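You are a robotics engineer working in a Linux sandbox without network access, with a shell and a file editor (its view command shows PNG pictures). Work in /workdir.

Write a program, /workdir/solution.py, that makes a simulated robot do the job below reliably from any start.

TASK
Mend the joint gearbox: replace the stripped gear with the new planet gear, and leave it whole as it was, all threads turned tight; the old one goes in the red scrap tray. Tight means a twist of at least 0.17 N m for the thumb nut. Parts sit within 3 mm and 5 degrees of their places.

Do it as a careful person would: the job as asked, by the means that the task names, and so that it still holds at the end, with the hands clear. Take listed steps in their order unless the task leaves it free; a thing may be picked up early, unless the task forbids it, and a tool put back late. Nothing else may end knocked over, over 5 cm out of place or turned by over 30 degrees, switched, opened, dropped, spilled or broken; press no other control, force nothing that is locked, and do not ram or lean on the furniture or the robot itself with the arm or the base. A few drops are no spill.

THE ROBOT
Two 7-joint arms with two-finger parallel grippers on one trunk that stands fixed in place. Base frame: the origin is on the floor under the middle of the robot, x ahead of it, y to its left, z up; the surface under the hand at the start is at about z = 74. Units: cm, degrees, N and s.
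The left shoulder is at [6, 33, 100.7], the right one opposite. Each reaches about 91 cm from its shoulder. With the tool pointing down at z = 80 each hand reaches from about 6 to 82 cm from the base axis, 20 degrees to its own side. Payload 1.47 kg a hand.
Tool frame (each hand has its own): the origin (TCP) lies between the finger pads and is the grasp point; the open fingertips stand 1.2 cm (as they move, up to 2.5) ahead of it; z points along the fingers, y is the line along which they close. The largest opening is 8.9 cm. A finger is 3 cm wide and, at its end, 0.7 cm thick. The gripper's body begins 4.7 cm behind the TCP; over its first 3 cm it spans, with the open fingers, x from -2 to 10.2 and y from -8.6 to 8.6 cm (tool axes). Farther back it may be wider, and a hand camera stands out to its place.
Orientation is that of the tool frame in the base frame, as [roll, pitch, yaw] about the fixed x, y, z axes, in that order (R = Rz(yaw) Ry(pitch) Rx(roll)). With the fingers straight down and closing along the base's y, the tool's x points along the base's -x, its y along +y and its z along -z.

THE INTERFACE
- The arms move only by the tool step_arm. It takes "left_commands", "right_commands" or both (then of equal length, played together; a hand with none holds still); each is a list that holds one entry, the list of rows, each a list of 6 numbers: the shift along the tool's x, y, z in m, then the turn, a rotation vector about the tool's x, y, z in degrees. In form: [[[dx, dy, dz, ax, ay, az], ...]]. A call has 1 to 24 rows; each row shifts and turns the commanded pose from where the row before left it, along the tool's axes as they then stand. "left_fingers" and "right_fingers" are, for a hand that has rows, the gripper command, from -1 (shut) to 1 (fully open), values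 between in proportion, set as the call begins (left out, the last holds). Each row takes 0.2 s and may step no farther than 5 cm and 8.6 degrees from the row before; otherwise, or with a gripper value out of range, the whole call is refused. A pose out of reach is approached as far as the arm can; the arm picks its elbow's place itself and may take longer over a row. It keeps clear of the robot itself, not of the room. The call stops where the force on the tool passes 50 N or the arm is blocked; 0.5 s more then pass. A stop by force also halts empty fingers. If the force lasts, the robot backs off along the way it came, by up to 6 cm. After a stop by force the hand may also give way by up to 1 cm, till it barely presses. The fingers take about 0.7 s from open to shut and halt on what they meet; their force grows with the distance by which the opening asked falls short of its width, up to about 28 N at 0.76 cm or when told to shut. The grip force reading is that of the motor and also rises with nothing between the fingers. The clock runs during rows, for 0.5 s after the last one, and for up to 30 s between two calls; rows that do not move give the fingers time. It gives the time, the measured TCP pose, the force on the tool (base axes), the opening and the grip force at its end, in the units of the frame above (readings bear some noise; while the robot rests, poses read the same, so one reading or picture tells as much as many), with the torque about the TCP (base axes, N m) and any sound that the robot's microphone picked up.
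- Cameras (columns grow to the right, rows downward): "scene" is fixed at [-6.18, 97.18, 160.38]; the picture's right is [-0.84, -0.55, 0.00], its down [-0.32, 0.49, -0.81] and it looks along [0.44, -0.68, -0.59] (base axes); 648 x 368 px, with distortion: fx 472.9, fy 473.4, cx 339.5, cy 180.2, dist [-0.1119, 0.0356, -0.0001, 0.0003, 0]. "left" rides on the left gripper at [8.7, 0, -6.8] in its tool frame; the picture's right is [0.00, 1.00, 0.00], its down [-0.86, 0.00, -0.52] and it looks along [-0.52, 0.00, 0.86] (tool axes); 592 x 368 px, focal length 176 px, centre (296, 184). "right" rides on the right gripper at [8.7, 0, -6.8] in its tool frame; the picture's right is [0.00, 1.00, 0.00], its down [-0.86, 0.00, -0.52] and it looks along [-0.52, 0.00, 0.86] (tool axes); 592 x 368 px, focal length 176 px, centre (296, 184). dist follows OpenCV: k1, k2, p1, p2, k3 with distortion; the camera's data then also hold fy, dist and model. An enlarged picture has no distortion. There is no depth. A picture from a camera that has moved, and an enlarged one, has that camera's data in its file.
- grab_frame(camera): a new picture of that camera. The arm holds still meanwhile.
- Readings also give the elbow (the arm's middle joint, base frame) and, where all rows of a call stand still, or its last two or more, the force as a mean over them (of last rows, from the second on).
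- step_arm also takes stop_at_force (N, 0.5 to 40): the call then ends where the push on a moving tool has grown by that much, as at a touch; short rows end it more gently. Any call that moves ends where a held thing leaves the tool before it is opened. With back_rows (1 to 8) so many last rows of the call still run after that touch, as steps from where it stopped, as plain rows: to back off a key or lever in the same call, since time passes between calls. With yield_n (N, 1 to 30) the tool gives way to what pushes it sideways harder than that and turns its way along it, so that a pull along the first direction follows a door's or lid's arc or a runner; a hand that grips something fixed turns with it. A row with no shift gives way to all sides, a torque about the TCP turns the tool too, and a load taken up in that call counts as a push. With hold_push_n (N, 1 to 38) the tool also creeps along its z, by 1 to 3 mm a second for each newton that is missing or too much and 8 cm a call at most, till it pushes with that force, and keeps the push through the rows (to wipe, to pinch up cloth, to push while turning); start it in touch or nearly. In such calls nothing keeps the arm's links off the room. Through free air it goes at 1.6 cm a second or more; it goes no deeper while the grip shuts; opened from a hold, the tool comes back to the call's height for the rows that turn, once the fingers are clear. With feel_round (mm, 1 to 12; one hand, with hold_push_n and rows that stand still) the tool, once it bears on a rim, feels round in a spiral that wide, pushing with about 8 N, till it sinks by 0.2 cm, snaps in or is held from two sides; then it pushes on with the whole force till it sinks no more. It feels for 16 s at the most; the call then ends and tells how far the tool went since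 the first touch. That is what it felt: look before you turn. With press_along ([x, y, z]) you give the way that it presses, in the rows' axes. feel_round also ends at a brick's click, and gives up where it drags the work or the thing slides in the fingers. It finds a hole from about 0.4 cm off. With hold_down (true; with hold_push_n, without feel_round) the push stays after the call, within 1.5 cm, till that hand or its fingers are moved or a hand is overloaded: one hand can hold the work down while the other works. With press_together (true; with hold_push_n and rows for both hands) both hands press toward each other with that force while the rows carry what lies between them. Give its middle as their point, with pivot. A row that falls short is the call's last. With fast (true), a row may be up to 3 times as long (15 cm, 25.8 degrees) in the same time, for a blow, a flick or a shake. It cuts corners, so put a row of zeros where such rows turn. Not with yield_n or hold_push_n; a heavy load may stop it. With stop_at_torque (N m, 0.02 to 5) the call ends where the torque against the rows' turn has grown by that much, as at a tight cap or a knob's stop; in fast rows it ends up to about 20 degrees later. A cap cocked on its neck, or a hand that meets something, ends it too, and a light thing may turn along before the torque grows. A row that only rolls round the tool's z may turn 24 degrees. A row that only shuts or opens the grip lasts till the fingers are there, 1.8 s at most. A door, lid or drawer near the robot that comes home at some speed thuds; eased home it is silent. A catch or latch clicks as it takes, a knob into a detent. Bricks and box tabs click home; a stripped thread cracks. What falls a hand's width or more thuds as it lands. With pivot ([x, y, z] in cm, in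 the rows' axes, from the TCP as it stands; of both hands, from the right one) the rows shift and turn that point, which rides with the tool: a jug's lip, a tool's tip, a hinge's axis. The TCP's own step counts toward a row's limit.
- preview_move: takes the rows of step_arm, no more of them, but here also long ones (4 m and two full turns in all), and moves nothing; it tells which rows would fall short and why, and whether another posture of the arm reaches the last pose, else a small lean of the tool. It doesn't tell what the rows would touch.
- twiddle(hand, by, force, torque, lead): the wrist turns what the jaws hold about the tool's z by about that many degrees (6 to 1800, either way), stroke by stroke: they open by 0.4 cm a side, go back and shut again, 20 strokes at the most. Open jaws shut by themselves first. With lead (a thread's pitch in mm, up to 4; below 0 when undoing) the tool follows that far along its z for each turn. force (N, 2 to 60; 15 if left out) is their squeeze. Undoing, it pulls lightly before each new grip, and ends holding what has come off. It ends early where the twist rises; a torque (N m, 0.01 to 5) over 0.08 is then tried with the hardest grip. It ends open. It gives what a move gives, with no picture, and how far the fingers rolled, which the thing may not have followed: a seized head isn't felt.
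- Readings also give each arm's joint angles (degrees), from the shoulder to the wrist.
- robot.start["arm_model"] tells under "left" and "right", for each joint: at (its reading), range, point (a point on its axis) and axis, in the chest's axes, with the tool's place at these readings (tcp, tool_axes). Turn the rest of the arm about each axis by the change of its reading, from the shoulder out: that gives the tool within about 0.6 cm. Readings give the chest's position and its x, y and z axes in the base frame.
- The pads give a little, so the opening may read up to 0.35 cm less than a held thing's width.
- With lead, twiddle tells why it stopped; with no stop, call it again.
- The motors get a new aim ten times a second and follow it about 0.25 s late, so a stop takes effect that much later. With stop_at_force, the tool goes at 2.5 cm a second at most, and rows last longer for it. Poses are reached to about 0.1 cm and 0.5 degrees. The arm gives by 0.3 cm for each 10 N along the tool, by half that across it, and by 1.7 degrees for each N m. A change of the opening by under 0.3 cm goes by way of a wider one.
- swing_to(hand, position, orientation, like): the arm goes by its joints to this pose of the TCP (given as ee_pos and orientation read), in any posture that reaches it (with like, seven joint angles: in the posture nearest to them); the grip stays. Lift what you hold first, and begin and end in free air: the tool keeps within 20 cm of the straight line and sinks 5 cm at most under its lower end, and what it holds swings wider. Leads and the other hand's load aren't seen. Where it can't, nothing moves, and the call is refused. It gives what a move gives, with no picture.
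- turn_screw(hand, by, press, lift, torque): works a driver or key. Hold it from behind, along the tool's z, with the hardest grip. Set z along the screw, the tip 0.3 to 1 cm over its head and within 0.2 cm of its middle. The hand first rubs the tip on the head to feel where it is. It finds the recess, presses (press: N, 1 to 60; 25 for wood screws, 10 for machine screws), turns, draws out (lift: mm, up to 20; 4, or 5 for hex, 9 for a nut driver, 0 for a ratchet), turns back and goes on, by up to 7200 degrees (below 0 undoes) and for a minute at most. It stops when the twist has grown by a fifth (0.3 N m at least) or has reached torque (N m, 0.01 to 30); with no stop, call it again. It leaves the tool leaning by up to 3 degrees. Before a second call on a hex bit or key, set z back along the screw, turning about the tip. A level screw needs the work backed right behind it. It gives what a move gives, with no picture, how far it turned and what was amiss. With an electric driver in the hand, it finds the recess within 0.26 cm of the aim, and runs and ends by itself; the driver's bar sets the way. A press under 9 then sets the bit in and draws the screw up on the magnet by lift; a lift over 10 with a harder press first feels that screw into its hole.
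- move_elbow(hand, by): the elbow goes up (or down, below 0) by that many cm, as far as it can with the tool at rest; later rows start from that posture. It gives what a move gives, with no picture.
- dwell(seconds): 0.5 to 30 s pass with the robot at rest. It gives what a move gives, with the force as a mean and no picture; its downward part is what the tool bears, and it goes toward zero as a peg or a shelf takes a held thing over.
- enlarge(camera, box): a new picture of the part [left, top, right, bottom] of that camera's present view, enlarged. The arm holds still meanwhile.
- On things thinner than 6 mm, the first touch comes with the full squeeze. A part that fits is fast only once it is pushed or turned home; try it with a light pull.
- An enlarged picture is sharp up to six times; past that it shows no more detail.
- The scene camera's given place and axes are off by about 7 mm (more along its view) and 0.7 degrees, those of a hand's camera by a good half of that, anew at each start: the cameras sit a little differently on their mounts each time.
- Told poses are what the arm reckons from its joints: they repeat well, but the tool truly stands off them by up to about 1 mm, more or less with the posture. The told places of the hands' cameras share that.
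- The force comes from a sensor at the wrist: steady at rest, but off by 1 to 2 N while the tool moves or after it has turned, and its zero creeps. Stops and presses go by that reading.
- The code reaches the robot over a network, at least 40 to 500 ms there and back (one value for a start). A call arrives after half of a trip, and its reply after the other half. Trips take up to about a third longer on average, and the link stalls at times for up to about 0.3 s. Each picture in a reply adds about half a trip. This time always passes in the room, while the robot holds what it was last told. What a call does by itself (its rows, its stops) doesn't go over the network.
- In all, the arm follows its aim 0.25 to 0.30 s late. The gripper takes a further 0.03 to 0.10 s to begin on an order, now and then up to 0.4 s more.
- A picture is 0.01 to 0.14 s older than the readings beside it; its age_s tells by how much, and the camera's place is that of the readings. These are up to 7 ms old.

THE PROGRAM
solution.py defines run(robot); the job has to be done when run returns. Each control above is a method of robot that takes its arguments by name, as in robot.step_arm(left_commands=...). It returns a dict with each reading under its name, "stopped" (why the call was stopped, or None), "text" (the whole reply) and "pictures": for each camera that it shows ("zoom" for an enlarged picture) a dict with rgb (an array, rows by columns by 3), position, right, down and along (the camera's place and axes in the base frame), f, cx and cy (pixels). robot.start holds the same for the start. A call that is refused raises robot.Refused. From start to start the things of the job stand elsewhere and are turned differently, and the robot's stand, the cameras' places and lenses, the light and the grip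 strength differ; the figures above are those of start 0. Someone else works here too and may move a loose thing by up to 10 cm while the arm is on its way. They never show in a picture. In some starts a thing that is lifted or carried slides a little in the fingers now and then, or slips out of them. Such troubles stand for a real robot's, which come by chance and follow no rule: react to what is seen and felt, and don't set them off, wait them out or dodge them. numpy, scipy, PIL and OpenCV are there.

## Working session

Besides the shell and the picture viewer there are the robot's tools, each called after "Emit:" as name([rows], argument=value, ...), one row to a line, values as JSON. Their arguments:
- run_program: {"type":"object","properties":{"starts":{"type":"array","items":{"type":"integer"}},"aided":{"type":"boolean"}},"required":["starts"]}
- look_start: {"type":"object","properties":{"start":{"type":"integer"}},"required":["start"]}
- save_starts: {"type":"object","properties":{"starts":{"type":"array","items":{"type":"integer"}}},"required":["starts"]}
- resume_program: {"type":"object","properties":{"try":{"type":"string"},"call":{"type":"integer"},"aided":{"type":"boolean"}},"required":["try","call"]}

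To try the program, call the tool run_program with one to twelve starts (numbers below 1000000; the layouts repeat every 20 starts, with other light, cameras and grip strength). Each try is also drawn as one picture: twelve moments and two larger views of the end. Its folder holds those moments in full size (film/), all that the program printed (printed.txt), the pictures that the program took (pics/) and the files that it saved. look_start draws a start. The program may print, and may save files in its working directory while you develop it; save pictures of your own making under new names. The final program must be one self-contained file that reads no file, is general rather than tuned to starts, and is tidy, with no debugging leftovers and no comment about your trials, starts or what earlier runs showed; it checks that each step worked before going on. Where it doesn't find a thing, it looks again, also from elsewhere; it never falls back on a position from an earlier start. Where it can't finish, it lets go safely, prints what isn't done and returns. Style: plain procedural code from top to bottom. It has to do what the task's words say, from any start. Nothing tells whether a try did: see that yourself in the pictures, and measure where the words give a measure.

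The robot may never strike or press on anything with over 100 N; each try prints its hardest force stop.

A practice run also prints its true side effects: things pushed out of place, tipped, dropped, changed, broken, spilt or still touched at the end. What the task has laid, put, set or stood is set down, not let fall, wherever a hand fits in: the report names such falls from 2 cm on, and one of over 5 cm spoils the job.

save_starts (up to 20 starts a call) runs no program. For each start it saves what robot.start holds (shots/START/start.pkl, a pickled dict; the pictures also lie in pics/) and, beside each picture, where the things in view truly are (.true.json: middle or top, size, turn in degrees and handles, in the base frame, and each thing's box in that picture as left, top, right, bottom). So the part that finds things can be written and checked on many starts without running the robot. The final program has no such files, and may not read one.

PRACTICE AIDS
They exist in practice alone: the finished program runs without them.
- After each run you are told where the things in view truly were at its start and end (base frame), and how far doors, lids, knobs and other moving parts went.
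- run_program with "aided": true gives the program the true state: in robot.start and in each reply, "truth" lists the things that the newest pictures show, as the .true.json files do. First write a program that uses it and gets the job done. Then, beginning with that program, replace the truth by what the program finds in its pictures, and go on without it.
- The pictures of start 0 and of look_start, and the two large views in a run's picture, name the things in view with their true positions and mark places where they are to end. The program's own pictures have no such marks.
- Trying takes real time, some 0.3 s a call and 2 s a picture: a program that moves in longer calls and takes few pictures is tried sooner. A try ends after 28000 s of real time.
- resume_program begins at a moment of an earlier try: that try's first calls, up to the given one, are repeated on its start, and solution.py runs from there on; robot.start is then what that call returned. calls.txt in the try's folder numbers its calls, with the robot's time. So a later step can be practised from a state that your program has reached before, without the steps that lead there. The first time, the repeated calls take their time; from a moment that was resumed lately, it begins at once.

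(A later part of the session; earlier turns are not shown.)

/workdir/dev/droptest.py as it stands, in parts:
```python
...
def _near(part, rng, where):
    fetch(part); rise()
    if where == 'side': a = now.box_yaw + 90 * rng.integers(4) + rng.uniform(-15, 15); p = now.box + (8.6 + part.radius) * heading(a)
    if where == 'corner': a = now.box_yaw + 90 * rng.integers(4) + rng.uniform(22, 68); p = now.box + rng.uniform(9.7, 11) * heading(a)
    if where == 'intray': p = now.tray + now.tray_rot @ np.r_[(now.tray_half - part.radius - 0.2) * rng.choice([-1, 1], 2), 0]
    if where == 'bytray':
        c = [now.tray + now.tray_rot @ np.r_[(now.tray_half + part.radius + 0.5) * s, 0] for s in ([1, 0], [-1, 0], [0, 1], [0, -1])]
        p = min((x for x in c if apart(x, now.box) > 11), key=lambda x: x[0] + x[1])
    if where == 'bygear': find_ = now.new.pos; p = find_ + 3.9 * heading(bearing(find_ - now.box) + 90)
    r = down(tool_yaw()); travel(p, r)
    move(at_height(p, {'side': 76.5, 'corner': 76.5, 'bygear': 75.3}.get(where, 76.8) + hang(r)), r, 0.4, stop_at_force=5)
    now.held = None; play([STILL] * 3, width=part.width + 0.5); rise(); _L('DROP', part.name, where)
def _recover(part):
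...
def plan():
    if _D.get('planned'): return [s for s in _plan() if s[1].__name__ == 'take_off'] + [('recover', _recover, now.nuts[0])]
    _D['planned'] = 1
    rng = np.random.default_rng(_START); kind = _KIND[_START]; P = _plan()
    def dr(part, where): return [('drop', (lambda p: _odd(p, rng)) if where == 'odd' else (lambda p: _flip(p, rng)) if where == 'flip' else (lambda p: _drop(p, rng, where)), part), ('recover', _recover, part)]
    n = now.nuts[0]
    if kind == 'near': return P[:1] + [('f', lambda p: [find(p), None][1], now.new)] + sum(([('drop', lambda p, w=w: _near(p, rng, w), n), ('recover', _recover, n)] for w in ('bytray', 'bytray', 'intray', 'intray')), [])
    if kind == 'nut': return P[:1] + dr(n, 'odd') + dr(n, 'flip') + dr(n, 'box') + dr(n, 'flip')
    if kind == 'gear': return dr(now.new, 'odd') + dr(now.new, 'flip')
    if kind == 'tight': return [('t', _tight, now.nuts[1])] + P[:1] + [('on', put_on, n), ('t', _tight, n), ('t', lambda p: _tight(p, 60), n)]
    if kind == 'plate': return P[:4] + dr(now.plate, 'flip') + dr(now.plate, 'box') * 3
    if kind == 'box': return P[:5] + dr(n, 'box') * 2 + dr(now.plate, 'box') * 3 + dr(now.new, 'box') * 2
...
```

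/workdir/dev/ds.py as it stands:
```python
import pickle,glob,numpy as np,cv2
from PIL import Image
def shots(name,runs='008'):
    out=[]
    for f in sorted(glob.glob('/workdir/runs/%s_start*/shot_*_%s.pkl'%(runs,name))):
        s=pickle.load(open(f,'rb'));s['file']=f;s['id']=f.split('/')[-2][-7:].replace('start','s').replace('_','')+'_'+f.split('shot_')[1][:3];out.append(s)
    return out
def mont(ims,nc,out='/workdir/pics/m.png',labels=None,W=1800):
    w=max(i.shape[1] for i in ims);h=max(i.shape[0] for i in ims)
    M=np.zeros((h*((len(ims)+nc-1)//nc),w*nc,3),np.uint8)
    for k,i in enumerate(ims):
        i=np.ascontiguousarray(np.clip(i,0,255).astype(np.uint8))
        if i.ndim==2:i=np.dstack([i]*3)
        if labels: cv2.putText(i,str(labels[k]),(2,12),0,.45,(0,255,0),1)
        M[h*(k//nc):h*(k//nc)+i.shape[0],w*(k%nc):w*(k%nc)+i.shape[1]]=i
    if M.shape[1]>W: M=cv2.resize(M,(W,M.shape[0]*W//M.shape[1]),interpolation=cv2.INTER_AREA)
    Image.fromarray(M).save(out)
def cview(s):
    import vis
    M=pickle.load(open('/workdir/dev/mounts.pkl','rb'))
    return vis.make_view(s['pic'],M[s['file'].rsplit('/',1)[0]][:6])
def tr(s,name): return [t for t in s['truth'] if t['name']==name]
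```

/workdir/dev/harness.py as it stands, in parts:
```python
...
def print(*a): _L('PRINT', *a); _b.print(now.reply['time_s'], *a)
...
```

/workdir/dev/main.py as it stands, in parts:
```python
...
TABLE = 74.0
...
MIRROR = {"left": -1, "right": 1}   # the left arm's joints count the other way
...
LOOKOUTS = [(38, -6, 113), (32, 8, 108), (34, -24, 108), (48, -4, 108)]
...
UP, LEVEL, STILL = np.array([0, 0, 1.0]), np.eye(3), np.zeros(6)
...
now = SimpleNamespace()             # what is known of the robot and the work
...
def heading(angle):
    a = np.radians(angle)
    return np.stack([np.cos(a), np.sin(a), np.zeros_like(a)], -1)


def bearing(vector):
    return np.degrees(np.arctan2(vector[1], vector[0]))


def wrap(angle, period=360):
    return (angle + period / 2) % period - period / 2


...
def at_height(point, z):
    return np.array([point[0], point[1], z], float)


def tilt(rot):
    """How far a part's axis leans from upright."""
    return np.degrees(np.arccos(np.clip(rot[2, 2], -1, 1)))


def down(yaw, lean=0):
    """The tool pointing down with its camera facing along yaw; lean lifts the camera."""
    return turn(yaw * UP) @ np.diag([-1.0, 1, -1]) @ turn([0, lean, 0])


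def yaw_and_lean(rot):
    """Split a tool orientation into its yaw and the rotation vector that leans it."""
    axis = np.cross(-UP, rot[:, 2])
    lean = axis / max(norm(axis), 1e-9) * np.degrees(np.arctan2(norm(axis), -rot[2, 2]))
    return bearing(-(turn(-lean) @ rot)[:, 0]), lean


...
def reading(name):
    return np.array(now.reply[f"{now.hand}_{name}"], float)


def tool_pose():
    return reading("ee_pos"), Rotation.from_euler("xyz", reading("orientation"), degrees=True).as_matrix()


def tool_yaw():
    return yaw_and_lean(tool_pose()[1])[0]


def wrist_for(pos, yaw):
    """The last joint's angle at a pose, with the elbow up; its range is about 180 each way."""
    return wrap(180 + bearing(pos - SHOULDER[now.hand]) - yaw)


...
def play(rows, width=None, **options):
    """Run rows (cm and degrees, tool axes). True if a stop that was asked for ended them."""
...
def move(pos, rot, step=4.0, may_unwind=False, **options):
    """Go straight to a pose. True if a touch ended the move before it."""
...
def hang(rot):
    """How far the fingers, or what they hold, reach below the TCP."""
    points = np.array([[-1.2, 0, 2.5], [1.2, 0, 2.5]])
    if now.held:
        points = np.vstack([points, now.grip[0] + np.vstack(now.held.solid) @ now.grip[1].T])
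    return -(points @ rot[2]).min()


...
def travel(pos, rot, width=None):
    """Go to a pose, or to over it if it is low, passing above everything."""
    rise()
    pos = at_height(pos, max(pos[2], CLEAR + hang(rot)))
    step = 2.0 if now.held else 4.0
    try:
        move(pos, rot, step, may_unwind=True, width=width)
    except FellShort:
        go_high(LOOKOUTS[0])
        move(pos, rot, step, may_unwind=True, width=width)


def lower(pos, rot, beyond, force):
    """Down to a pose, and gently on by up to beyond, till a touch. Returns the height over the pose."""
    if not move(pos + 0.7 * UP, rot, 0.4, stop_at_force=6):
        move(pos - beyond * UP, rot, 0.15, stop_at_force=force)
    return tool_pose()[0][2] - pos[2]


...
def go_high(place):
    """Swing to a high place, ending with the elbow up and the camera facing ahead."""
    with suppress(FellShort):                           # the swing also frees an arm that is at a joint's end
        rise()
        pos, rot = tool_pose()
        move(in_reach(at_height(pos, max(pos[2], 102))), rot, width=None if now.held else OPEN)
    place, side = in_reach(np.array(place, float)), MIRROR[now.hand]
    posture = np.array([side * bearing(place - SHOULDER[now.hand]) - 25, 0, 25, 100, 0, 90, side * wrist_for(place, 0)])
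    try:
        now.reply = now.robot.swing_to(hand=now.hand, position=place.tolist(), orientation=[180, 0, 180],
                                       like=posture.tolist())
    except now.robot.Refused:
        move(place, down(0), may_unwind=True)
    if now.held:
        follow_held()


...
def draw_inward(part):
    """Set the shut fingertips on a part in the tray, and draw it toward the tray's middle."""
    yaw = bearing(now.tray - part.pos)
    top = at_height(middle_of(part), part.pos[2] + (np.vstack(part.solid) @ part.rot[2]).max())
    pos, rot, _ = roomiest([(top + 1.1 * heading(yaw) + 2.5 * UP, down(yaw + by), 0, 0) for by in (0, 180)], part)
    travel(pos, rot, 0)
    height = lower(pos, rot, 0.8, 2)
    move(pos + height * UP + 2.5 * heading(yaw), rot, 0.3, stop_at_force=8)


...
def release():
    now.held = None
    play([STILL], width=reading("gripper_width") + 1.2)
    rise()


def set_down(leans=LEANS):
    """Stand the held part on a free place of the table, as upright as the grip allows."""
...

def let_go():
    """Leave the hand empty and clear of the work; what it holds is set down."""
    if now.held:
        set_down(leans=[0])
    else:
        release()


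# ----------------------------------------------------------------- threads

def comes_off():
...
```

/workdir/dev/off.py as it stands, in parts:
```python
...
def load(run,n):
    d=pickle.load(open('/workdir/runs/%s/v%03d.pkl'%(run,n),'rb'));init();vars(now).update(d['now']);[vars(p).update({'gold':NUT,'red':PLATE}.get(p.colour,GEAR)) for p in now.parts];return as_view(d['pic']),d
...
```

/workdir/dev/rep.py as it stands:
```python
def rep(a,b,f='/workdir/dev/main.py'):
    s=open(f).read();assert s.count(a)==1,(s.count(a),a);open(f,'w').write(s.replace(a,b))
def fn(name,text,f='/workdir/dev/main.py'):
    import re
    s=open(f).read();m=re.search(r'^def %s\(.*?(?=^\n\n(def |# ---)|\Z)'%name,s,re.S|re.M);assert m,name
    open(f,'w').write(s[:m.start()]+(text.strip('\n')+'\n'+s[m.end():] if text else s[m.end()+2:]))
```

```bash
cd /workdir/dev && grep -n "" ../runs/022_start102/log.txt | sed -n '/M 196 /,/M 232 /p' | grep " M \|^[0-9]*:>\|REF\|PRINT" | sed 's/F \[[^]]*\] Mz [-0-9.]*//; s/left hand out of reach, approached as far as the arm can//; s/(1 is at the shoulder)//' | cut -c1-210; echo ...; tail -42 ../runs/022_start102/log.txt | grep " M \|^>\|REF\|PRINT" | sed 's/F \[[^]]*\] Mz [-0-9.]*//; s/left hand out of reach, approached as far as the arm can//; s/(1 is at the shoulder)//' | cut -c1-200
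```

```text
403:  M 196 480.5 l step [27.75, -0.78, 76.65] [179.9, -54.9, -31.1]  w 3.55 j 51 47 30 -3 e 117.2
404:  M 197 485.9 l step [27.71, -0.8, 86.95] [179.9, -54.9, -31.1]  w 3.55 j 45 17 44 -13 e 127.68
406:>> find first thumb nut t 485.9 call 197
407:>>> stands_near first thumb nut [28.79 -1.37 74.81] t 485.9 call 197
409:  M 198 489.4 l step [28.81, -1.39, 87.05] [-179.8, -0.1, -60.9]  w 8.83 j 17 34 56 -155 e 123.41
416:>> pick first thumb nut t 489.4 call 199
418:  M 200 491.5 l step [29.12, -1.56, 87.11] [-180.0, 0.1, -75.9]  w 3.59 j 11 40 67 -163 e 121.71
419:  M 201 497.4 l step [29.09, -1.52, 77.74] [-180.0, 0.1, -75.9]  w 3.59 j 16 47 58 -156 e 118.6
420:  M 202 498.8 l step [29.08, -1.64, 76.99] [-180.0, 0.1, -75.9]  w 3.59 j 17 48 58 -155 e 118.19
421:  M 203 500.1 l step [29.09, -1.63, 77.0] [-180.0, 0.1, -75.9]  w 2.39 j 17 48 58 -155 e 118.19
429:PRINT recovered first thumb nut
430:  M 205 502.0 l step [29.08, -1.63, 77.0] [-180.0, 0.1, -75.9]  w 3.59 j 17 48 58 -155 e 118.19
431:  M 206 507.2 l step [29.13, -1.58, 87.09] [180.0, 0.1, -75.8]  w 3.59 j 11 41 67 -162 e 121.49
432:> let_go t 507.2 call 206
433:  M 207 508.5 l step [29.12, -1.58, 87.07] [180.0, 0.1, -75.9]  w 4.81 j 11 41 67 -162 e 121.49
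435:> fetch first thumb nut t 508.5 call 207
436:>> find first thumb nut t 508.5 call 207
437:>>> stands_near first thumb nut [29.08 -1.57 74.  ] t 508.5 call 207
439:  M 208 509.8 l step [29.12, -1.58, 87.07] [180.0, 0.1, -75.9]  w 8.87 j 11 41 67 -162 e 121.49
446:>> pick first thumb nut t 509.8 call 209
448:  M 210 511.8 l step [28.98, -1.64, 87.1] [180.0, 0.1, -75.9]  w 3.55 j 11 41 68 -162 e 121.49
449:  M 211 517.4 l step [28.95, -1.65, 77.79] [180.0, 0.1, -75.9]  w 3.55 j 17 47 58 -156 e 118.6
450:  M 212 518.9 l step [28.96, -1.66, 76.98] [180.0, 0.1, -75.9]  w 3.55 j 17 48 57 -155 e 118.31
451:  M 213 520.2 l step [28.97, -1.65, 77.0] [180.0, 0.1, -75.9]  w 2.39 j 17 48 57 -155 e 118.31
458:  M 215 526.2 l step [28.95, -1.66, 87.54] [180.0, 0.1, -75.9]  w 2.39 j 11 40 67 -163 e 121.68
459:  M 216 530.3 l step [46.46, 13.18, 87.48] [-179.7, 0.0, -75.7]  w 2.39 j -20 78 97 -175 e 107.5 : row 12 (row 12: joint 6, 7 at its end ; short by 0.6 cm and 0.0 degrees)
460:  M 217 531.4 l step [46.54, 13.42, 87.46] [-179.7, 0.0, -75.7]  w 2.39 j -20 78 97 -176 e 107.5 : row 1 (row 1: joint 6, 7 at its end ; short by 1.2 cm and 0.0 degrees)
461:  M 218 532.6 l step [46.76, 13.63, 87.44] [-179.3, -0.3, -75.2]  w 2.39 j -21 78 97 -175 e 107.6 : row 1 (row 1: joint 6, 7 at its end ; short by 1.2 cm and 0.0 degrees)
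462:  M 219 533.7 l step [46.59, 13.61, 88.73] [-179.3, -0.3, -75.2]  w 2.39 j -21 77 98 -175 e 108.22 : row 1 (row 1: joint 6, 7 at its end ; short by 2.3 cm and 0.0 degrees)
463:  M 220 534.8 l step [46.43, 13.55, 89.86] [-179.0, -0.6, -74.7]  w 2.39 j -21 74 98 -175 e 109.29 : row 1 (row 1: joint 6, 7 at its end ; short by 2.3 cm and 0.0 degrees)
464:  M 221 535.9 l step [46.31, 13.55, 90.74] [-179.0, -0.6, -74.7]  w 2.39 j -21 74 99 -175 e 109.7 : row 1 (row 1: joint 6, 7 at its end ; short by 2.1 cm and 0.0 degrees)
465:  REFUSED swing_to it found no way there; nothing moved
466:  M 223 537.3 l step [46.28, 13.45, 90.84] [-179.0, -0.6, -74.7]  w 2.39 j -21 74 99 -175 e 109.79 : row 1 (row 1: joint 6, 7 at its end ; short by 2.0 cm and 7.0 degrees)
467:  M 224 538.4 l step [46.11, 13.4, 90.94] [-179.0, -0.6, -75.2]  w 2.39 j -21 73 99 -175 e 109.79 : row 1 (row 1: joint 6, 7 at its end ; short by 2.0 cm and 7.0 degrees)
468:  M 225 539.6 l step [46.02, 13.23, 91.05] [-178.5, -0.9, -75.7]  w 2.39 j -21 73 99 -175 e 109.91 : row 1 (row 1: joint 6, 7 at its end ; short by 2.0 cm and 7.0 degrees)
469:PRINT Trying to drop: the arm does not get to its pose.
470:> let_go t 539.6 call 225
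471:>> set_down t 539.6 call 225
473:  M 226 540.8 l step [45.77, 13.32, 90.93] [-178.6, -0.9, -76.3]  w 2.39 j -22 73 99 -175 e 109.91 : row 1 (row 1: joint 6, 7 at its end ; short by 1.1 cm and 7.0 degrees)
474:  M 227 541.9 l step [45.45, 13.37, 90.78] [-178.5, -0.9, -77.2]  w 2.39 j -22 73 99 -176 e 109.9 : row 1 (row 1: joint 6, 7 at its end ; short by 1.1 cm and 7.0 degrees)
475:  M 228 543.0 l step [45.21, 13.35, 90.76] [-178.6, -0.9, -77.7]  w 2.39 j -22 73 99 -176 e 109.89 : row 1 (row 1: joint 6, 7 at its end ; short by 1.0 cm and 7.0 degrees)
476:  M 229 544.1 l step [45.02, 13.29, 91.72] [-178.2, -1.2, -77.8]  w 2.39 j -22 72 100 -175 e 110.4 : row 1 (row 1: joint 6, 7 at its end ; short by 2.7 cm and 0.0 degrees)
477:  M 230 545.2 l step [44.86, 13.23, 92.79] [-177.9, -0.8, -77.3]  w 2.39 j -22 70 100 -175 e 111.5 : row 1 (row 1: joint 6, 7 at its end ; short by 2.4 cm and 0.0 degrees)
478:  M 231 546.2 l step [44.76, 13.22, 93.7] [-177.5, -1.1, -77.2]  w 2.39 j -22 70 101 -175 e 111.88 : row 1 (row 1: joint 6, 7 at its end ; short by 2.1 cm and 1.0 degrees)
479:  REFUSED swing_to it found no way there; nothing moved
480:  M 233 547.7 l step [44.61, 13.18, 93.79] [-177.5, -1.1, -77.3]  w 2.39 j -22 69 101 -175 e 112.01 : row 1 (row 1: joint 6, 7 at its end ; short by 1.9 cm and 7.0 degrees)
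481:  M 234 548.8 l step [44.56, 12.97, 93.86] [-177.5, -1.1, -77.8]  w 2.39 j -22 69 101 -175 e 112.01 : row 1 (row 1: joint 6, 7 at its end ; short by 1.9 cm and 7.0 degrees)
482:  M 235 549.9 l step [44.41, 12.92, 93.94] [-177.5, -1.1, -77.8]  w 2.39 j -22 69 101 -175 e 112.01 : row 1 (row 1: joint 6, 7 at its end ; short by 1.9 cm and 7.0 degrees)
483:PRINT Trying to drop: the arm does not get to its pose.
484:> let_go t 549.9 call 235
485:>> set_down t 549.9 call 235
487:  M 236 551.1 l step [44.17, 12.92, 93.79] [-177.0, -1.4, -78.7]  w 2.39 j -22 69 102 -175 e 112.11 : row 1 (row 1: joint 6, 7 at its end ; short by 1.1 cm and 7.0 degrees)
488:  M 237 552.2 l step [43.96, 13.0, 93.63] [-177.0, -1.3, -79.5]  w 2.39 j -23 69 102 -175 e 111.99 : row 1 (row 1: joint 6, 7 at its end ; short by 1.1 cm and 7.0 degrees)
489:  M 238 553.3 l step [43.73, 13.03, 93.44] [-177.1, -1.3, -80.2]  w 2.39 j -23 70 102 -176 e 112.0 : row 1 (row 1: joint 6, 7 at its end ; short by 1.0 cm and 7.0 degrees)
490:  M 239 554.4 l step [43.53, 12.94, 94.37] [-176.9, -1.5, -80.0]  w 2.39 j -23 69 102 -175 e 112.39 : row 1 (row 1: joint 6, 7 at its end ; short by 2.0 cm and 0.0 degrees)
491:  M 240 555.5 l step [43.43, 12.98, 95.22] [-176.5, -1.7, -79.5]  w 2.39 j -23 68 103 -175 e 112.9 : row 1 (row 1: joint 6, 7 at its end ; short by 3.0 cm and 1.0 degrees)
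492:  M 241 556.5 l step [43.3, 12.93, 95.72] [-176.5, -1.7, -79.5]  w 2.39 j -23 66 103 -175 e 113.49 : row 1 (row 1: joint 6, 7 at its end ; short by 2.9 cm and 1.0 degrees)
493:  REFUSED swing_to it found no way there; nothing moved
494:  M 243 558.0 l step [43.24, 12.79, 95.81] [-176.5, -1.7, -79.5]  w 2.39 j -23 66 103 -175 e 113.49 : row 1 (row 1: joint 6, 7 at its end ; short by 1.8 cm and 7.0 degrees)
495:  M 244 559.0 l step [43.14, 12.75, 95.78] [-176.5, -1.7, -80.0]  w 2.39 j -23 66 103 -175 e 113.49 : row 1 (row 1: joint 6, 7 at its end ; short by 1.7 cm and 7.0 degrees)
496:  M 245 560.1 l step [42.93, 12.61, 95.88] [-176.1, -2.0, -80.5]  w 2.39 j -23 66 103 -175 e 113.6 : row 1 (row 1: joint 6, 7 at its end ; short by 1.9 cm and 7.0 degrees)
497:PRINT Trying to drop: the arm does not get to its pose.
498:> let_go t 560.1 call 245
499:>> set_down t 560.1 call 245
501:  M 246 561.3 l step [42.64, 12.66, 95.53] [-176.1, -2.0, -81.5]  w 2.39 j -24 66 104 -176 e 113.5 : row 1 (row 1: joint 6, 7 at its end ; short by 1.4 cm and 6.0 degrees)
502:  M 247 562.4 l step [42.35, 12.75, 95.21] [-175.8, -1.5, -82.5]  w 2.39 j -24 68 104 -175 e 113.1 : row 1 (row 1: joint 6, 7 at its end ; short by 1.4 cm and 6.0 degrees)
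503:  M 248 563.5 l step [41.96, 12.78, 94.97] [-175.9, -1.6, -83.5]  w 2.39 j -24 68 104 -176 e 113.0 : row 1 (row 1: joint 6, 7 at its end ; short by 1.3 cm and 5.0 degrees)
504:  M 249 564.7 l step [41.76, 12.77, 95.96] [-175.5, -1.8, -83.0]  w 2.39 j -24 67 105 -175 e 113.5 : row 1 (row 1: joint 6, 7 at its end ; short by 2.4 cm and 0.0 degrees)
505:  M 250 565.8 l step [41.6, 12.73, 96.88] [-175.5, -1.8, -82.9]  w 2.39 j -24 65 105 -176 e 114.29 : row 1 (row 1: joint 6, 7 at its end ; short by 2.1 cm and 1.0 degrees)
506:  M 251 566.9 l step [41.43, 12.73, 97.59] [-175.0, -2.0, -82.5]  w 2.39 j -24 64 106 -175 e 114.71 : row 1 (row 1: joint 6, 7 at its end ; short by 1.9 cm and 1.0 degrees)
507:  REFUSED swing_to it found no way there; nothing moved
508:  M 253 568.3 l step [41.4, 12.63, 97.71] [-175.0, -2.0, -82.5]  w 2.39 j -24 64 106 -175 e 114.82 : row 1 (row 1: joint 6, 7 at its end ; short by 1.8 cm and 7.0 degrees)
509:  M 254 569.4 l step [41.22, 12.47, 97.69] [-175.0, -2.0, -83.0]  w 2.39 j -24 64 106 -175 e 114.82 : row 1 (row 1: joint 6, 7 at its end ; short by 1.8 cm and 7.0 degrees)
510:  M 255 570.5 l step [41.19, 12.38, 97.66] [-175.0, -2.0, -83.5]  w 2.39 j -24 64 106 -175 e 114.71 : row 1 (row 1: joint 6, 7 at its end ; short by 1.8 cm and 7.0 degrees)
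511:PRINT Trying to drop: the arm does not get to its pose.
512:> let_go t 570.5 call 255
513:>> set_down t 570.5 call 255
515:  M 256 571.7 l step [40.95, 12.44, 97.48] [-175.0, -2.1, -84.0]  w 2.39 j -24 64 106 -175 e 114.69 : row 1 (row 1: joint 6, 7 at its end ; short by 1.7 cm and 6.0 degrees)
516:  M 257 572.8 l step [40.79, 12.51, 97.21] [-175.0, -2.0, -84.5]  w 2.39 j -25 65 106 -176 e 114.6 : row 1 (row 1: joint 6, 7 at its end ; short by 1.6 cm and 6.0 degrees)
517:  M 258 573.9 l step [40.61, 12.54, 96.91] [-175.1, -2.0, -85.2]  w 2.39 j -25 65 106 -176 e 114.51 : row 1 (row 1: joint 6, 7 at its end ; short by 1.6 cm and 6.0 degrees)
518:  M 259 574.9 l step [40.39, 12.51, 97.72] [-174.6, -2.3, -85.2]  w 2.39 j -25 64 107 -176 e 114.9 : row 1 (row 1: joint 6, 7 at its end ; short by 1.8 cm and 0.0 degrees)
519:  M 260 576.0 l step [40.36, 12.4, 98.17] [-174.6, -2.3, -84.8]  w 2.39 j -25 64 108 -175 e 115.09 : row 1 (row 1: joint 6, 7 at its end ; short by 1.7 cm and 0.0 degrees)
520:  M 261 577.1 l step [40.25, 12.46, 98.63] [-174.6, -2.3, -84.7]  w 2.39 j -25 63 108 -175 e 115.3 : row 1 (row 1: joint 6, 7 at its end ; short by 3.4 cm and 1.0 degrees)
521:  REFUSED swing_to it found no way there; nothing moved
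522:  M 263 578.5 l step [40.23, 12.36, 98.61] [-174.6, -2.3, -84.7]  w 2.39 j -25 63 108 -175 e 115.31 : row 1 (row 1: joint 6, 7 at its end ; short by 1.7 cm and 7.0 degrees)
523:  M 264 579.6 l step [40.01, 12.21, 98.67] [-174.1, -2.5, -85.2]  w 2.39 j -25 63 108 -175 e 115.39 : row 1 (row 1: joint 6, 7 at its end ; short by 1.7 cm and 7.0 degrees)
524:  M 265 580.7 l step [39.99, 12.09, 98.63] [-174.1, -2.5, -85.7]  w 2.39 j -24 63 108 -175 e 115.4 : row 1 (row 1: joint 6, 7 at its end ; short by 1.7 cm and 7.0 degrees)
525:PRINT Trying to drop: the arm does not get to its pose.
526:> let_go t 580.7 call 265
527:>> set_down t 580.7 call 265
529:  M 266 581.9 l step [39.67, 12.2, 98.27] [-173.9, -2.1, -86.2]  w 2.39 j -25 63 108 -175 e 115.4 : row 1 (row 1: joint 6, 7 at its end ; short by 1.3 cm and 5.0 degrees)
530:  M 267 583.0 l step [39.56, 12.28, 98.01] [-173.9, -2.1, -86.9]  w 2.39 j -25 64 108 -176 e 115.28 : row 1 (row 1: joint 6, 7 at its end ; short by 1.7 cm and 6.0 degrees)
531:  M 268 584.1 l step [39.32, 12.34, 97.73] [-173.9, -2.0, -87.7]  w 2.39 j -25 64 109 -175 e 114.8 : row 1 (row 1: joint 6, 7 at its end ; short by 1.6 cm and 6.0 degrees)
532:  M 269 585.2 l step [39.17, 12.27, 98.62] [-173.5, -2.3, -87.2]  w 2.39 j -25 64 110 -175 e 115.29 : row 1 (row 1: joint 6, 7 at its end ; short by 1.2 cm and 0.0 degrees)
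533:  M 270 586.2 l step [39.05, 12.28, 99.02] [-173.5, -2.2, -87.2]  w 2.39 j -25 63 110 -175 e 115.71 : row 1 (row 1: joint 6, 7 at its end ; short by 3.0 cm and 1.0 degrees)
534:  M 271 587.3 l step [39.0, 12.16, 99.3] [-173.5, -2.2, -87.2]  w 2.39 j -25 62 110 -175 e 115.79 : row 1 (row 1: joint 6, 7 at its end ; short by 2.7 cm and 1.0 degrees)
535:  REFUSED swing_to it found no way there; nothing moved
536:  M 273 588.8 l step [38.88, 12.11, 99.39] [-173.4, -2.2, -87.2]  w 2.39 j -25 62 110 -175 e 115.89 : row 1 (row 1: joint 6, 7 at its end ; short by 1.7 cm and 7.0 degrees)
537:  M 274 589.8 l step [38.85, 12.04, 99.38] [-173.5, -2.2, -87.7]  w 2.39 j -25 62 110 -175 e 115.8 : row 1 (row 1: joint 6, 7 at its end ; short by 1.7 cm and 7.0 degrees)
538:  M 275 590.9 l step [38.76, 11.85, 99.37] [-173.0, -2.4, -87.7]  w 2.39 j -25 62 110 -175 e 115.89 : row 1 (row 1: joint 6, 7 at its end ; short by 1.6 cm and 7.0 degrees)
539:PRINT Trying to drop: the arm does not get to its pose.
540:> let_go t 590.9 call 275
541:>> set_down t 590.9 call 275
543:  M 276 592.1 l step [38.55, 11.96, 99.12] [-173.0, -2.4, -88.4]  w 2.39 j -25 62 110 -175 e 115.8 : row 1 (row 1: joint 6, 7 at its end ; short by 1.5 cm and 5.0 degrees)
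544:  M 277 593.2 l step [38.5, 11.98, 98.86] [-173.0, -2.4, -88.9]  w 2.39 j -25 63 110 -175 e 115.7 : row 1 (row 1: joint 6, 7 at its end ; short by 1.5 cm and 5.0 degrees)
545:  M 278 594.3 l step [38.35, 12.04, 98.58] [-173.0, -2.4, -89.4]  w 2.39 j -26 63 110 -176 e 115.58 : row 1 (row 1: joint 6, 7 at its end ; short by 1.5 cm and 5.0 degrees)
546:  M 279 595.4 l step [38.21, 12.01, 99.1] [-173.0, -2.4, -89.4]  w 2.39 j -26 63 111 -176 e 115.81 : row 1 (row 1: joint 6, 7 at its end ; short by 2.9 cm and 0.0 degrees)
547:  M 280 596.5 l step [38.12, 12.04, 99.5] [-173.0, -2.4, -89.4]  w 2.39 j -26 62 111 -176 e 115.99 : row 1 (row 1: joint 6, 7 at its end ; short by 2.5 cm and 0.0 degrees)
548:  M 281 597.6 l step [37.99, 11.99, 100.2] [-172.6, -2.6, -88.9]  w 2.39 j -26 62 112 -175 e 116.3 : row 1 (row 1: joint 6, 7 at its end ; short by 1.8 cm and 0.0 degrees)
549:  REFUSED swing_to it found no way there; nothing moved
550:  M 283 599.0 l step [37.96, 11.88, 100.28] [-172.6, -2.6, -88.9]  w 2.39 j -25 62 112 -175 e 116.4 : row 1 (row 1: joint 6, 7 at its end ; short by 1.6 cm and 7.0 degrees)
551:  M 284 600.1 l step [37.88, 11.7, 100.27] [-172.6, -2.6, -89.4]  w 2.39 j -25 62 112 -175 e 116.41 : row 1 (row 1: joint 6, 7 at its end ; short by 1.6 cm and 7.0 degrees)
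552:  M 285 601.1 l step [37.77, 11.63, 100.25] [-172.6, -2.6, -89.5]  w 2.39 j -25 62 112 -175 e 116.41 : row 1 (row 1: joint 6, 7 at its end ; short by 1.6 cm and 7.0 degrees)
553:PRINT Trying to drop: the arm does not get to its pose.
554:> let_go t 601.1 call 285
555:>> set_down t 601.1 call 285
557:  M 286 602.4 l step [37.66, 11.68, 100.0] [-172.4, -2.7, -90.2]  w 2.39 j -25 62 112 -175 e 116.31 : row 1 (row 1: joint 6, 7 at its end ; short by 1.6 cm and 5.0 degrees)
558:  M 287 603.5 l step [37.58, 11.7, 99.69] [-172.4, -2.7, -90.6]  w 2.39 j -26 62 112 -176 e 116.21 : row 1 (row 1: joint 6, 7 at its end ; short by 1.6 cm and 5.0 degrees)
559:  M 288 604.5 l step [37.37, 11.78, 99.45] [-172.2, -2.2, -91.2]  w 2.39 j -26 62 112 -176 e 116.21 : row 1 (row 1: joint 6, 7 at its end ; short by 1.6 cm and 5.0 degrees)
560:  M 289 605.6 l step [37.26, 11.75, 100.19] [-172.0, -2.9, -91.2]  w 2.39 j -26 62 113 -176 e 116.41 : row 1 (row 1: joint 6, 7 at its end ; short by 1.8 cm and 0.0 degrees)
561:  M 290 606.7 l step [37.16, 11.8, 100.46] [-171.8, -2.4, -90.7]  w 2.39 j -26 61 113 -175 e 116.71 : row 1 (row 1: joint 6, 7 at its end ; short by 1.5 cm and 1.0 degrees)
562:  M 291 607.8 l step [37.12, 11.68, 100.66] [-171.8, -2.4, -90.7]  w 2.39 j -25 61 113 -175 e 116.71 : row 1 (row 1: joint 6, 7 at its end ; short by 1.3 cm and 1.0 degrees)
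563:  REFUSED swing_to it found no way there; nothing moved
564:  M 293 609.2 l step [37.08, 11.58, 100.63] [-171.8, -2.4, -90.7]  w 2.39 j -25 61 113 -175 e 116.8 : row 1 (row 1: joint 6, 7 at its end ; short by 1.6 cm and 7.0 degrees)
565:  M 294 610.3 l step [36.96, 11.53, 100.72] [-171.8, -2.4, -91.2]  w 2.39 j -25 61 113 -175 e 116.79 : row 1 (row 1: joint 6, 7 at its end ; short by 1.6 cm and 7.0 degrees)
566:  M 295 611.4 l step [36.89, 11.34, 100.69] [-171.8, -2.4, -91.2]  w 2.39 j -25 61 113 -175 e 116.79 : row 1 (row 1: joint 6, 7 at its end ; short by 1.6 cm and 7.0 degrees)
567:PRINT Trying to drop: the arm does not get to its pose.
568:> let_go t 611.4 call 295
569:>> set_down t 611.4 call 295
571:  M 296 612.8 l step [36.25, 11.71, 98.73] [-172.3, -2.3, -93.9]  w 2.39 j -26 64 113 -175 e 115.51 : row 2 (row 2: joint 6, 7 at its end ; short by 1.9 cm and 3.0 degrees)
572:  M 297 614.1 l step [35.56, 12.04, 96.77] [-173.2, -1.4, -96.6]  w 2.39 j -26 67 112 -175 e 114.09 : row 2 (row 2: joint 6, 7 at its end ; short by 1.8 cm and 4.0 degrees)
573:  M 298 615.1 l step [35.28, 12.23, 95.8] [-173.7, -1.3, -97.5]  w 2.39 j -26 68 112 -175 e 113.4 : row 1 (row 1: joint 6, 7 at its end ; short by 0.9 cm and 2.0 degrees)
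574:  M 299 616.2 l step [35.05, 12.18, 96.73] [-173.7, -1.3, -97.6]  w 2.39 j -25 68 113 -175 e 113.8 : row 1 (row 1: joint 6, 7 at its end ; short by 2.2 cm and 0.0 degrees)
575:  M 300 617.3 l step [34.89, 12.11, 97.51] [-173.2, -1.5, -97.0]  w 2.39 j -26 66 114 -175 e 114.7 : row 1 (row 1: joint 6, 7 at its end ; short by 1.9 cm and 0.0 degrees)
576:  M 301 618.4 l step [34.79, 12.11, 97.85] [-173.2, -1.4, -97.1]  w 2.39 j -26 66 114 -175 e 114.82 : row 1 (row 1: joint 6, 7 at its end ; short by 1.9 cm and 1.0 degrees)
577:  REFUSED swing_to it found no way there; nothing moved
578:  M 303 619.8 l step [34.83, 12.03, 97.87] [-173.2, -1.4, -97.1]  w 2.39 j -26 65 114 -175 e 114.83 : row 1 (row 1: joint 6, 7 at its end ; short by 1.9 cm and 7.0 degrees)
579:  M 304 620.9 l step [34.66, 11.86, 97.94] [-173.2, -1.4, -97.1]  w 2.39 j -25 65 114 -175 e 114.9 : row 1 (row 1: joint 6, 7 at its end ; short by 1.9 cm and 7.0 degrees)
580:  M 305 622.0 l step [34.62, 11.76, 97.92] [-173.2, -1.4, -97.6]  w 2.39 j -25 65 114 -175 e 114.91 : row 1 (row 1: joint 6, 7 at its end ; short by 1.9 cm and 7.0 degrees)
581:PRINT Trying to drop: the arm does not get to its pose.
582:> let_go t 622.0 call 305
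583:>> set_down t 622.0 call 305
585:  M 306 623.1 l step [34.3, 11.88, 96.98] [-173.2, -1.4, -99.0]  w 2.39 j -26 66 114 -176 e 114.51 : row 1 (row 1: joint 6, 7 at its end ; short by 0.8 cm and 2.0 degrees)
586:  M 307 624.2 l step [34.09, 11.94, 96.44] [-173.6, -0.8, -99.6]  w 2.39 j -25 67 113 -175 e 113.9 : row 1 (row 1: joint 6, 7 at its end ; short by 1.4 cm and 3.0 degrees)
587:  M 308 625.3 l step [33.97, 11.93, 95.93] [-173.6, -0.9, -100.2]  w 2.39 j -25 68 113 -176 e 113.8 : row 1 (row 1: joint 6, 7 at its end ; short by 1.3 cm and 3.0 degrees)
588:  M 309 626.4 l step [33.77, 11.87, 96.82] [-173.5, -0.9, -99.9]  w 2.39 j -25 67 114 -175 e 114.2 : row 1 (row 1: joint 6, 7 at its end ; short by 2.1 cm and 0.0 degrees)
589:  M 310 627.5 l step [33.59, 11.85, 97.6] [-173.5, -0.9, -99.8]  w 2.39 j -25 66 115 -175 e 114.49 : row 1 (row 1: joint 6, 7 at its end ; short by 1.9 cm and 1.0 degrees)
590:  M 311 628.6 l step [33.58, 11.86, 97.94] [-173.0, -1.1, -99.8]  w 2.39 j -25 65 115 -176 e 115.0 : row 1 (row 1: joint 6, 7 at its end ; short by 1.9 cm and 0.0 degrees)
591:  REFUSED swing_to it found no way there; nothing moved
592:  M 313 630.0 l step [33.52, 11.68, 98.06] [-173.0, -1.1, -99.8]  w 2.39 j -25 65 115 -175 e 115.09 : row 1 (row 1: joint 6, 7 at its end ; short by 2.1 cm and 7.0 degrees)
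593:  M 314 631.1 l step [33.36, 11.61, 98.05] [-173.0, -1.1, -99.8]  w 2.39 j -25 65 115 -175 e 115.09 : row 1 (row 1: joint 6, 7 at its end ; short by 2.1 cm and 7.0 degrees)
594:  M 315 632.2 l step [33.3, 11.46, 98.01] [-173.0, -1.1, -100.3]  w 2.39 j -24 65 115 -176 e 115.1 : row 1 (row 1: joint 6, 7 at its end ; short by 2.1 cm and 7.0 degrees)
595:PRINT Trying to drop: the arm does not get to its pose.
596:> let_go t 632.2 call 315
597:>> set_down t 632.2 call 315
599:  M 316 634.5 l step [32.03, 12.49, 87.65] [-179.8, -0.3, -100.3]  w 2.39 j -26 69 102 -174 e 112.3
600:  M 317 640.2 l step [32.03, 12.44, 78.01] [-179.7, 0.2, -100.3]  w 2.39 j -24 72 88 -170 e 109.6
601:  M 318 641.5 l step [32.07, 12.45, 77.62] [-179.7, 0.2, -100.3]  w 2.39 j -23 72 87 -170 e 109.51
602:  M 319 643.8 l step [32.03, 12.41, 77.0] [-179.8, 0.2, -100.3]  w 2.39 j -23 72 86 -170 e 109.4 stopped in row 7 (left hand): the force on the tool changed by as much as was asked; the commanded pose now l
604:  M 320 645.1 l step [32.05, 12.41, 77.0] [179.8, 0.3, -100.3]  w 3.55 j -23 72 86 -170 e 109.3
605:  M 321 650.3 l step [32.08, 12.45, 87.11] [179.8, 0.3, -100.3]  w 3.59 j -26 68 101 -175 e 112.4
608:  M 322 651.8 l step [31.86, 12.37, 95.66] [-179.8, -0.1, -99.8]  w 8.87 j -24 68 112 -175 e 113.59 : row 3 (row 3: joint 6, 7 at its end ; short by 2.6 cm and 0.0 degrees)
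609:  M 323 652.9 l step [31.76, 12.46, 96.16] [-179.8, 0.0, -99.8]  w 8.87 j -24 68 113 -175 e 113.8 : row 1 (row 1: joint 6, 7 at its end ; short by 2.7 cm and 1.0 degrees)
610:  M 324 654.0 l step [31.72, 12.34, 96.6] [-179.8, 0.0, -99.8]  w 8.87 j -24 67 113 -175 e 113.88 : row 1 (row 1: joint 6, 7 at its end ; short by 2.5 cm and 1.0 degrees)
611:  M 325 663.0 l swin [32.02, 47.96, 110.04] [-179.7, 0.1, -179.9]  w 8.87 j -52 -36 15 140 e 127.49
612:PRINT Not done: drop; recover; drop; recover
...
  M 297 614.1 l step [35.56, 12.04, 96.77] [-173.2, -1.4, -96.6]  w 2.39 j -26 67 112 -175 e 114.09 : row 2 (row 2: joint 6, 7 at its end ; short by 1.8 cm and 4.0 degrees)
  M 298 615.1 l step [35.28, 12.23, 95.8] [-173.7, -1.3, -97.5]  w 2.39 j -26 68 112 -175 e 113.4 : row 1 (row 1: joint 6, 7 at its end ; short by 0.9 cm and 2.0 degrees)
  M 299 616.2 l step [35.05, 12.18, 96.73] [-173.7, -1.3, -97.6]  w 2.39 j -25 68 113 -175 e 113.8 : row 1 (row 1: joint 6, 7 at its end ; short by 2.2 cm and 0.0 degrees)
  M 300 617.3 l step [34.89, 12.11, 97.51] [-173.2, -1.5, -97.0]  w 2.39 j -26 66 114 -175 e 114.7 : row 1 (row 1: joint 6, 7 at its end ; short by 1.9 cm and 0.0 degrees)
  M 301 618.4 l step [34.79, 12.11, 97.85] [-173.2, -1.4, -97.1]  w 2.39 j -26 66 114 -175 e 114.82 : row 1 (row 1: joint 6, 7 at its end ; short by 1.9 cm and 1.0 degrees)
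  REFUSED swing_to it found no way there; nothing moved
  M 303 619.8 l step [34.83, 12.03, 97.87] [-173.2, -1.4, -97.1]  w 2.39 j -26 65 114 -175 e 114.83 : row 1 (row 1: joint 6, 7 at its end ; short by 1.9 cm and 7.0 degrees)
  M 304 620.9 l step [34.66, 11.86, 97.94] [-173.2, -1.4, -97.1]  w 2.39 j -25 65 114 -175 e 114.9 : row 1 (row 1: joint 6, 7 at its end ; short by 1.9 cm and 7.0 degrees)
  M 305 622.0 l step [34.62, 11.76, 97.92] [-173.2, -1.4, -97.6]  w 2.39 j -25 65 114 -175 e 114.91 : row 1 (row 1: joint 6, 7 at its end ; short by 1.9 cm and 7.0 degrees)
PRINT Trying to drop: the arm does not get to its pose.
> let_go t 622.0 call 305
>> set_down t 622.0 call 305
  M 306 623.1 l step [34.3, 11.88, 96.98] [-173.2, -1.4, -99.0]  w 2.39 j -26 66 114 -176 e 114.51 : row 1 (row 1: joint 6, 7 at its end ; short by 0.8 cm and 2.0 degrees)
  M 307 624.2 l step [34.09, 11.94, 96.44] [-173.6, -0.8, -99.6]  w 2.39 j -25 67 113 -175 e 113.9 : row 1 (row 1: joint 6, 7 at its end ; short by 1.4 cm and 3.0 degrees)
  M 308 625.3 l step [33.97, 11.93, 95.93] [-173.6, -0.9, -100.2]  w 2.39 j -25 68 113 -176 e 113.8 : row 1 (row 1: joint 6, 7 at its end ; short by 1.3 cm and 3.0 degrees)
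  M 309 626.4 l step [33.77, 11.87, 96.82] [-173.5, -0.9, -99.9]  w 2.39 j -25 67 114 -175 e 114.2 : row 1 (row 1: joint 6, 7 at its end ; short by 2.1 cm and 0.0 degrees)
  M 310 627.5 l step [33.59, 11.85, 97.6] [-173.5, -0.9, -99.8]  w 2.39 j -25 66 115 -175 e 114.49 : row 1 (row 1: joint 6, 7 at its end ; short by 1.9 cm and 1.0 degrees)
  M 311 628.6 l step [33.58, 11.86, 97.94] [-173.0, -1.1, -99.8]  w 2.39 j -25 65 115 -176 e 115.0 : row 1 (row 1: joint 6, 7 at its end ; short by 1.9 cm and 0.0 degrees)
  REFUSED swing_to it found no way there; nothing moved
  M 313 630.0 l step [33.52, 11.68, 98.06] [-173.0, -1.1, -99.8]  w 2.39 j -25 65 115 -175 e 115.09 : row 1 (row 1: joint 6, 7 at its end ; short by 2.1 cm and 7.0 degrees)
  M 314 631.1 l step [33.36, 11.61, 98.05] [-173.0, -1.1, -99.8]  w 2.39 j -25 65 115 -175 e 115.09 : row 1 (row 1: joint 6, 7 at its end ; short by 2.1 cm and 7.0 degrees)
  M 315 632.2 l step [33.3, 11.46, 98.01] [-173.0, -1.1, -100.3]  w 2.39 j -24 65 115 -176 e 115.1 : row 1 (row 1: joint 6, 7 at its end ; short by 2.1 cm and 7.0 degrees)
PRINT Trying to drop: the arm does not get to its pose.
> let_go t 632.2 call 315
>> set_down t 632.2 call 315
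  M 316 634.5 l step [32.03, 12.49, 87.65] [-179.8, -0.3, -100.3]  w 2.39 j -26 69 102 -174 e 112.3
  M 317 640.2 l step [32.03, 12.44, 78.01] [-179.7, 0.2, -100.3]  w 2.39 j -24 72 88 -170 e 109.6
  M 318 641.5 l step [32.07, 12.45, 77.62] [-179.7, 0.2, -100.3]  w 2.39 j -23 72 87 -170 e 109.51
  M 319 643.8 l step [32.03, 12.41, 77.0] [-179.8, 0.2, -100.3]  w 2.39 j -23 72 86 -170 e 109.4 stopped in row 7 (left hand): the force on the tool changed by as much as was asked; the commanded pose
  M 320 645.1 l step [32.05, 12.41, 77.0] [179.8, 0.3, -100.3]  w 3.55 j -23 72 86 -170 e 109.3
  M 321 650.3 l step [32.08, 12.45, 87.11] [179.8, 0.3, -100.3]  w 3.59 j -26 68 101 -175 e 112.4
  M 322 651.8 l step [31.86, 12.37, 95.66] [-179.8, -0.1, -99.8]  w 8.87 j -24 68 112 -175 e 113.59 : row 3 (row 3: joint 6, 7 at its end ; short by 2.6 cm and 0.0 degrees)
  M 323 652.9 l step [31.76, 12.46, 96.16] [-179.8, 0.0, -99.8]  w 8.87 j -24 68 113 -175 e 113.8 : row 1 (row 1: joint 6, 7 at its end ; short by 2.7 cm and 1.0 degrees)
  M 324 654.0 l step [31.72, 12.34, 96.6] [-179.8, 0.0, -99.8]  w 8.87 j -24 67 113 -175 e 113.88 : row 1 (row 1: joint 6, 7 at its end ; short by 2.5 cm and 1.0 degrees)
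  M 325 663.0 l swin [32.02, 47.96, 110.04] [-179.7, 0.1, -179.9]  w 8.87 j -52 -36 15 140 e 127.49
PRINT Not done: drop; recover; drop; recover
```

```bash
cd /workdir/dev && cat > t9.py <<'E'
from off import *
import glob,re
tot=0;fl=0
for f in sorted(glob.glob('/workdir/runs/0[12]*_start*/log.txt')):
    prev=False;lean=False
    for l in open(f):
        m=re.match(r'  M (\d+) \S+ ([lr]) \w+ (\[.*?\]) (\[.*?\]) .* w (\S+) j (\S+) (\S+) (\S+) (\S+) e',l)
        if not m: continue
        now.hand={'l':'left','r':'right'}[m[2]]
        pos=np.array(eval(m[3]));rot=Rotation.from_euler('xyz',eval(m[4]),degrees=True).as_matrix()
        t=tilt(-rot)
        if t>45 and not lean: tot+=1
        lean=t>45
        if t>40: continue
        d=wrap(wrist_for(pos,yaw_and_lean(rot)[0])-MIRROR[now.hand]*float(m[9]))
        f_=abs(d)>105
        if f_ and not prev: print(f.split('/')[-2],m[1],m[2],pos,round(d),'w',m[5],m.groups()[5:]);fl+=1
        prev=f_ or prev and abs(d)>80
print(tot,fl)
for n in range(48,60):
    try: v,d=load('022_start102',n)
    except Exception: break
    print(n,now.reply['left_joint angles'])
E
python3 t9.py
```

```text
012_start45 417 r [37.27  1.   87.09] -138 w 8.88 ('-90', '-57', '104', '138')
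014_start43 278 r [36.93  4.53 87.16] -148 w 8.88 ('84', '51', '-60', '153')
014_start43 390 r [38.36  6.36 87.11] 162 w 8.88 ('32', '48', '37', '-137')
022_start102 198 l [28.81 -1.39 87.05] -151 w 8.83 ('17', '34', '56', '-155')
315 4
48 [31.4, -32.2, 2.3, 160.4, 1.2, 51.8, -124.7]
49 [16.6, 33.8, 56.3, 104.5, 147.3, -59.6, -155.1]
50 [17.1, 47.9, 57.6, 109.4, 128.6, -53.4, -155.4]
51 [10.7, 41.0, 67.4, 104.7, 137.7, -64.3, -162.4]
52 [17.4, 47.7, 57.4, 109.5, 128.9, -53.2, -155.4]
```

```bash
cd /workdir/dev && python3 - <<'E'
from rep import *
rep('''    try:
        move(pos, rot, step, may_unwind=True, width=width)
    except FellShort:
        go_high(LOOKOUTS[0])
        move(pos, rot, step, may_unwind=True, width=width)
''','''    with suppress(FellShort):
        move(pos, rot, step, may_unwind=True, width=width)
        wrist_flipped = tilt(-rot) < 1 and reading("joint angles")[5] < 0
        if now.held or not wrist_flipped:
            return
    go_high(LOOKOUTS[0])
    move(pos, rot, step, may_unwind=True, width=width)
''')
rep('''    height = lower(pos, rot, 0.8, 2)
    move(pos + height * UP + 2.5 * heading(yaw), rot, 0.3, stop_at_force=8)
''','''    lower(pos, rot, 0.8, 2)
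    play([[0, 0, 0.12, 0, 0, 0], STILL] + [[*(0.25 * heading(yaw) @ rot), 0, 0, 0]] * 8)
''')
fn('let_go','''
def let_go():
    """Leave the hand empty and clear of the work; what it holds is set down."""
    if now.held:
        with suppress(FellShort):
            return set_down(leans=[0])
        pos, rot = tool_pose()                          # an arm that is stuck sets it down where it is
        lower(at_height(pos, TABLE + hang(rot)), rot, 1, 3)
    release()
''')
rep("('bytray', 'bytray', 'intray', 'intray')","('intray', 'intray')",'droptest.py')
rep("    r = down(tool_yaw()); travel(p, r)\n","    r = down(tool_yaw()); travel(p, r)\n    if where == 'intray': r = down(bearing(now.tray - p)); travel(p, r)\n",'droptest.py') if 0 else 0
E
cat > resume_tail.py <<'E'
E
cat main.py harness.py droptest.py > ../solution.py
```

```text
(no output)
```

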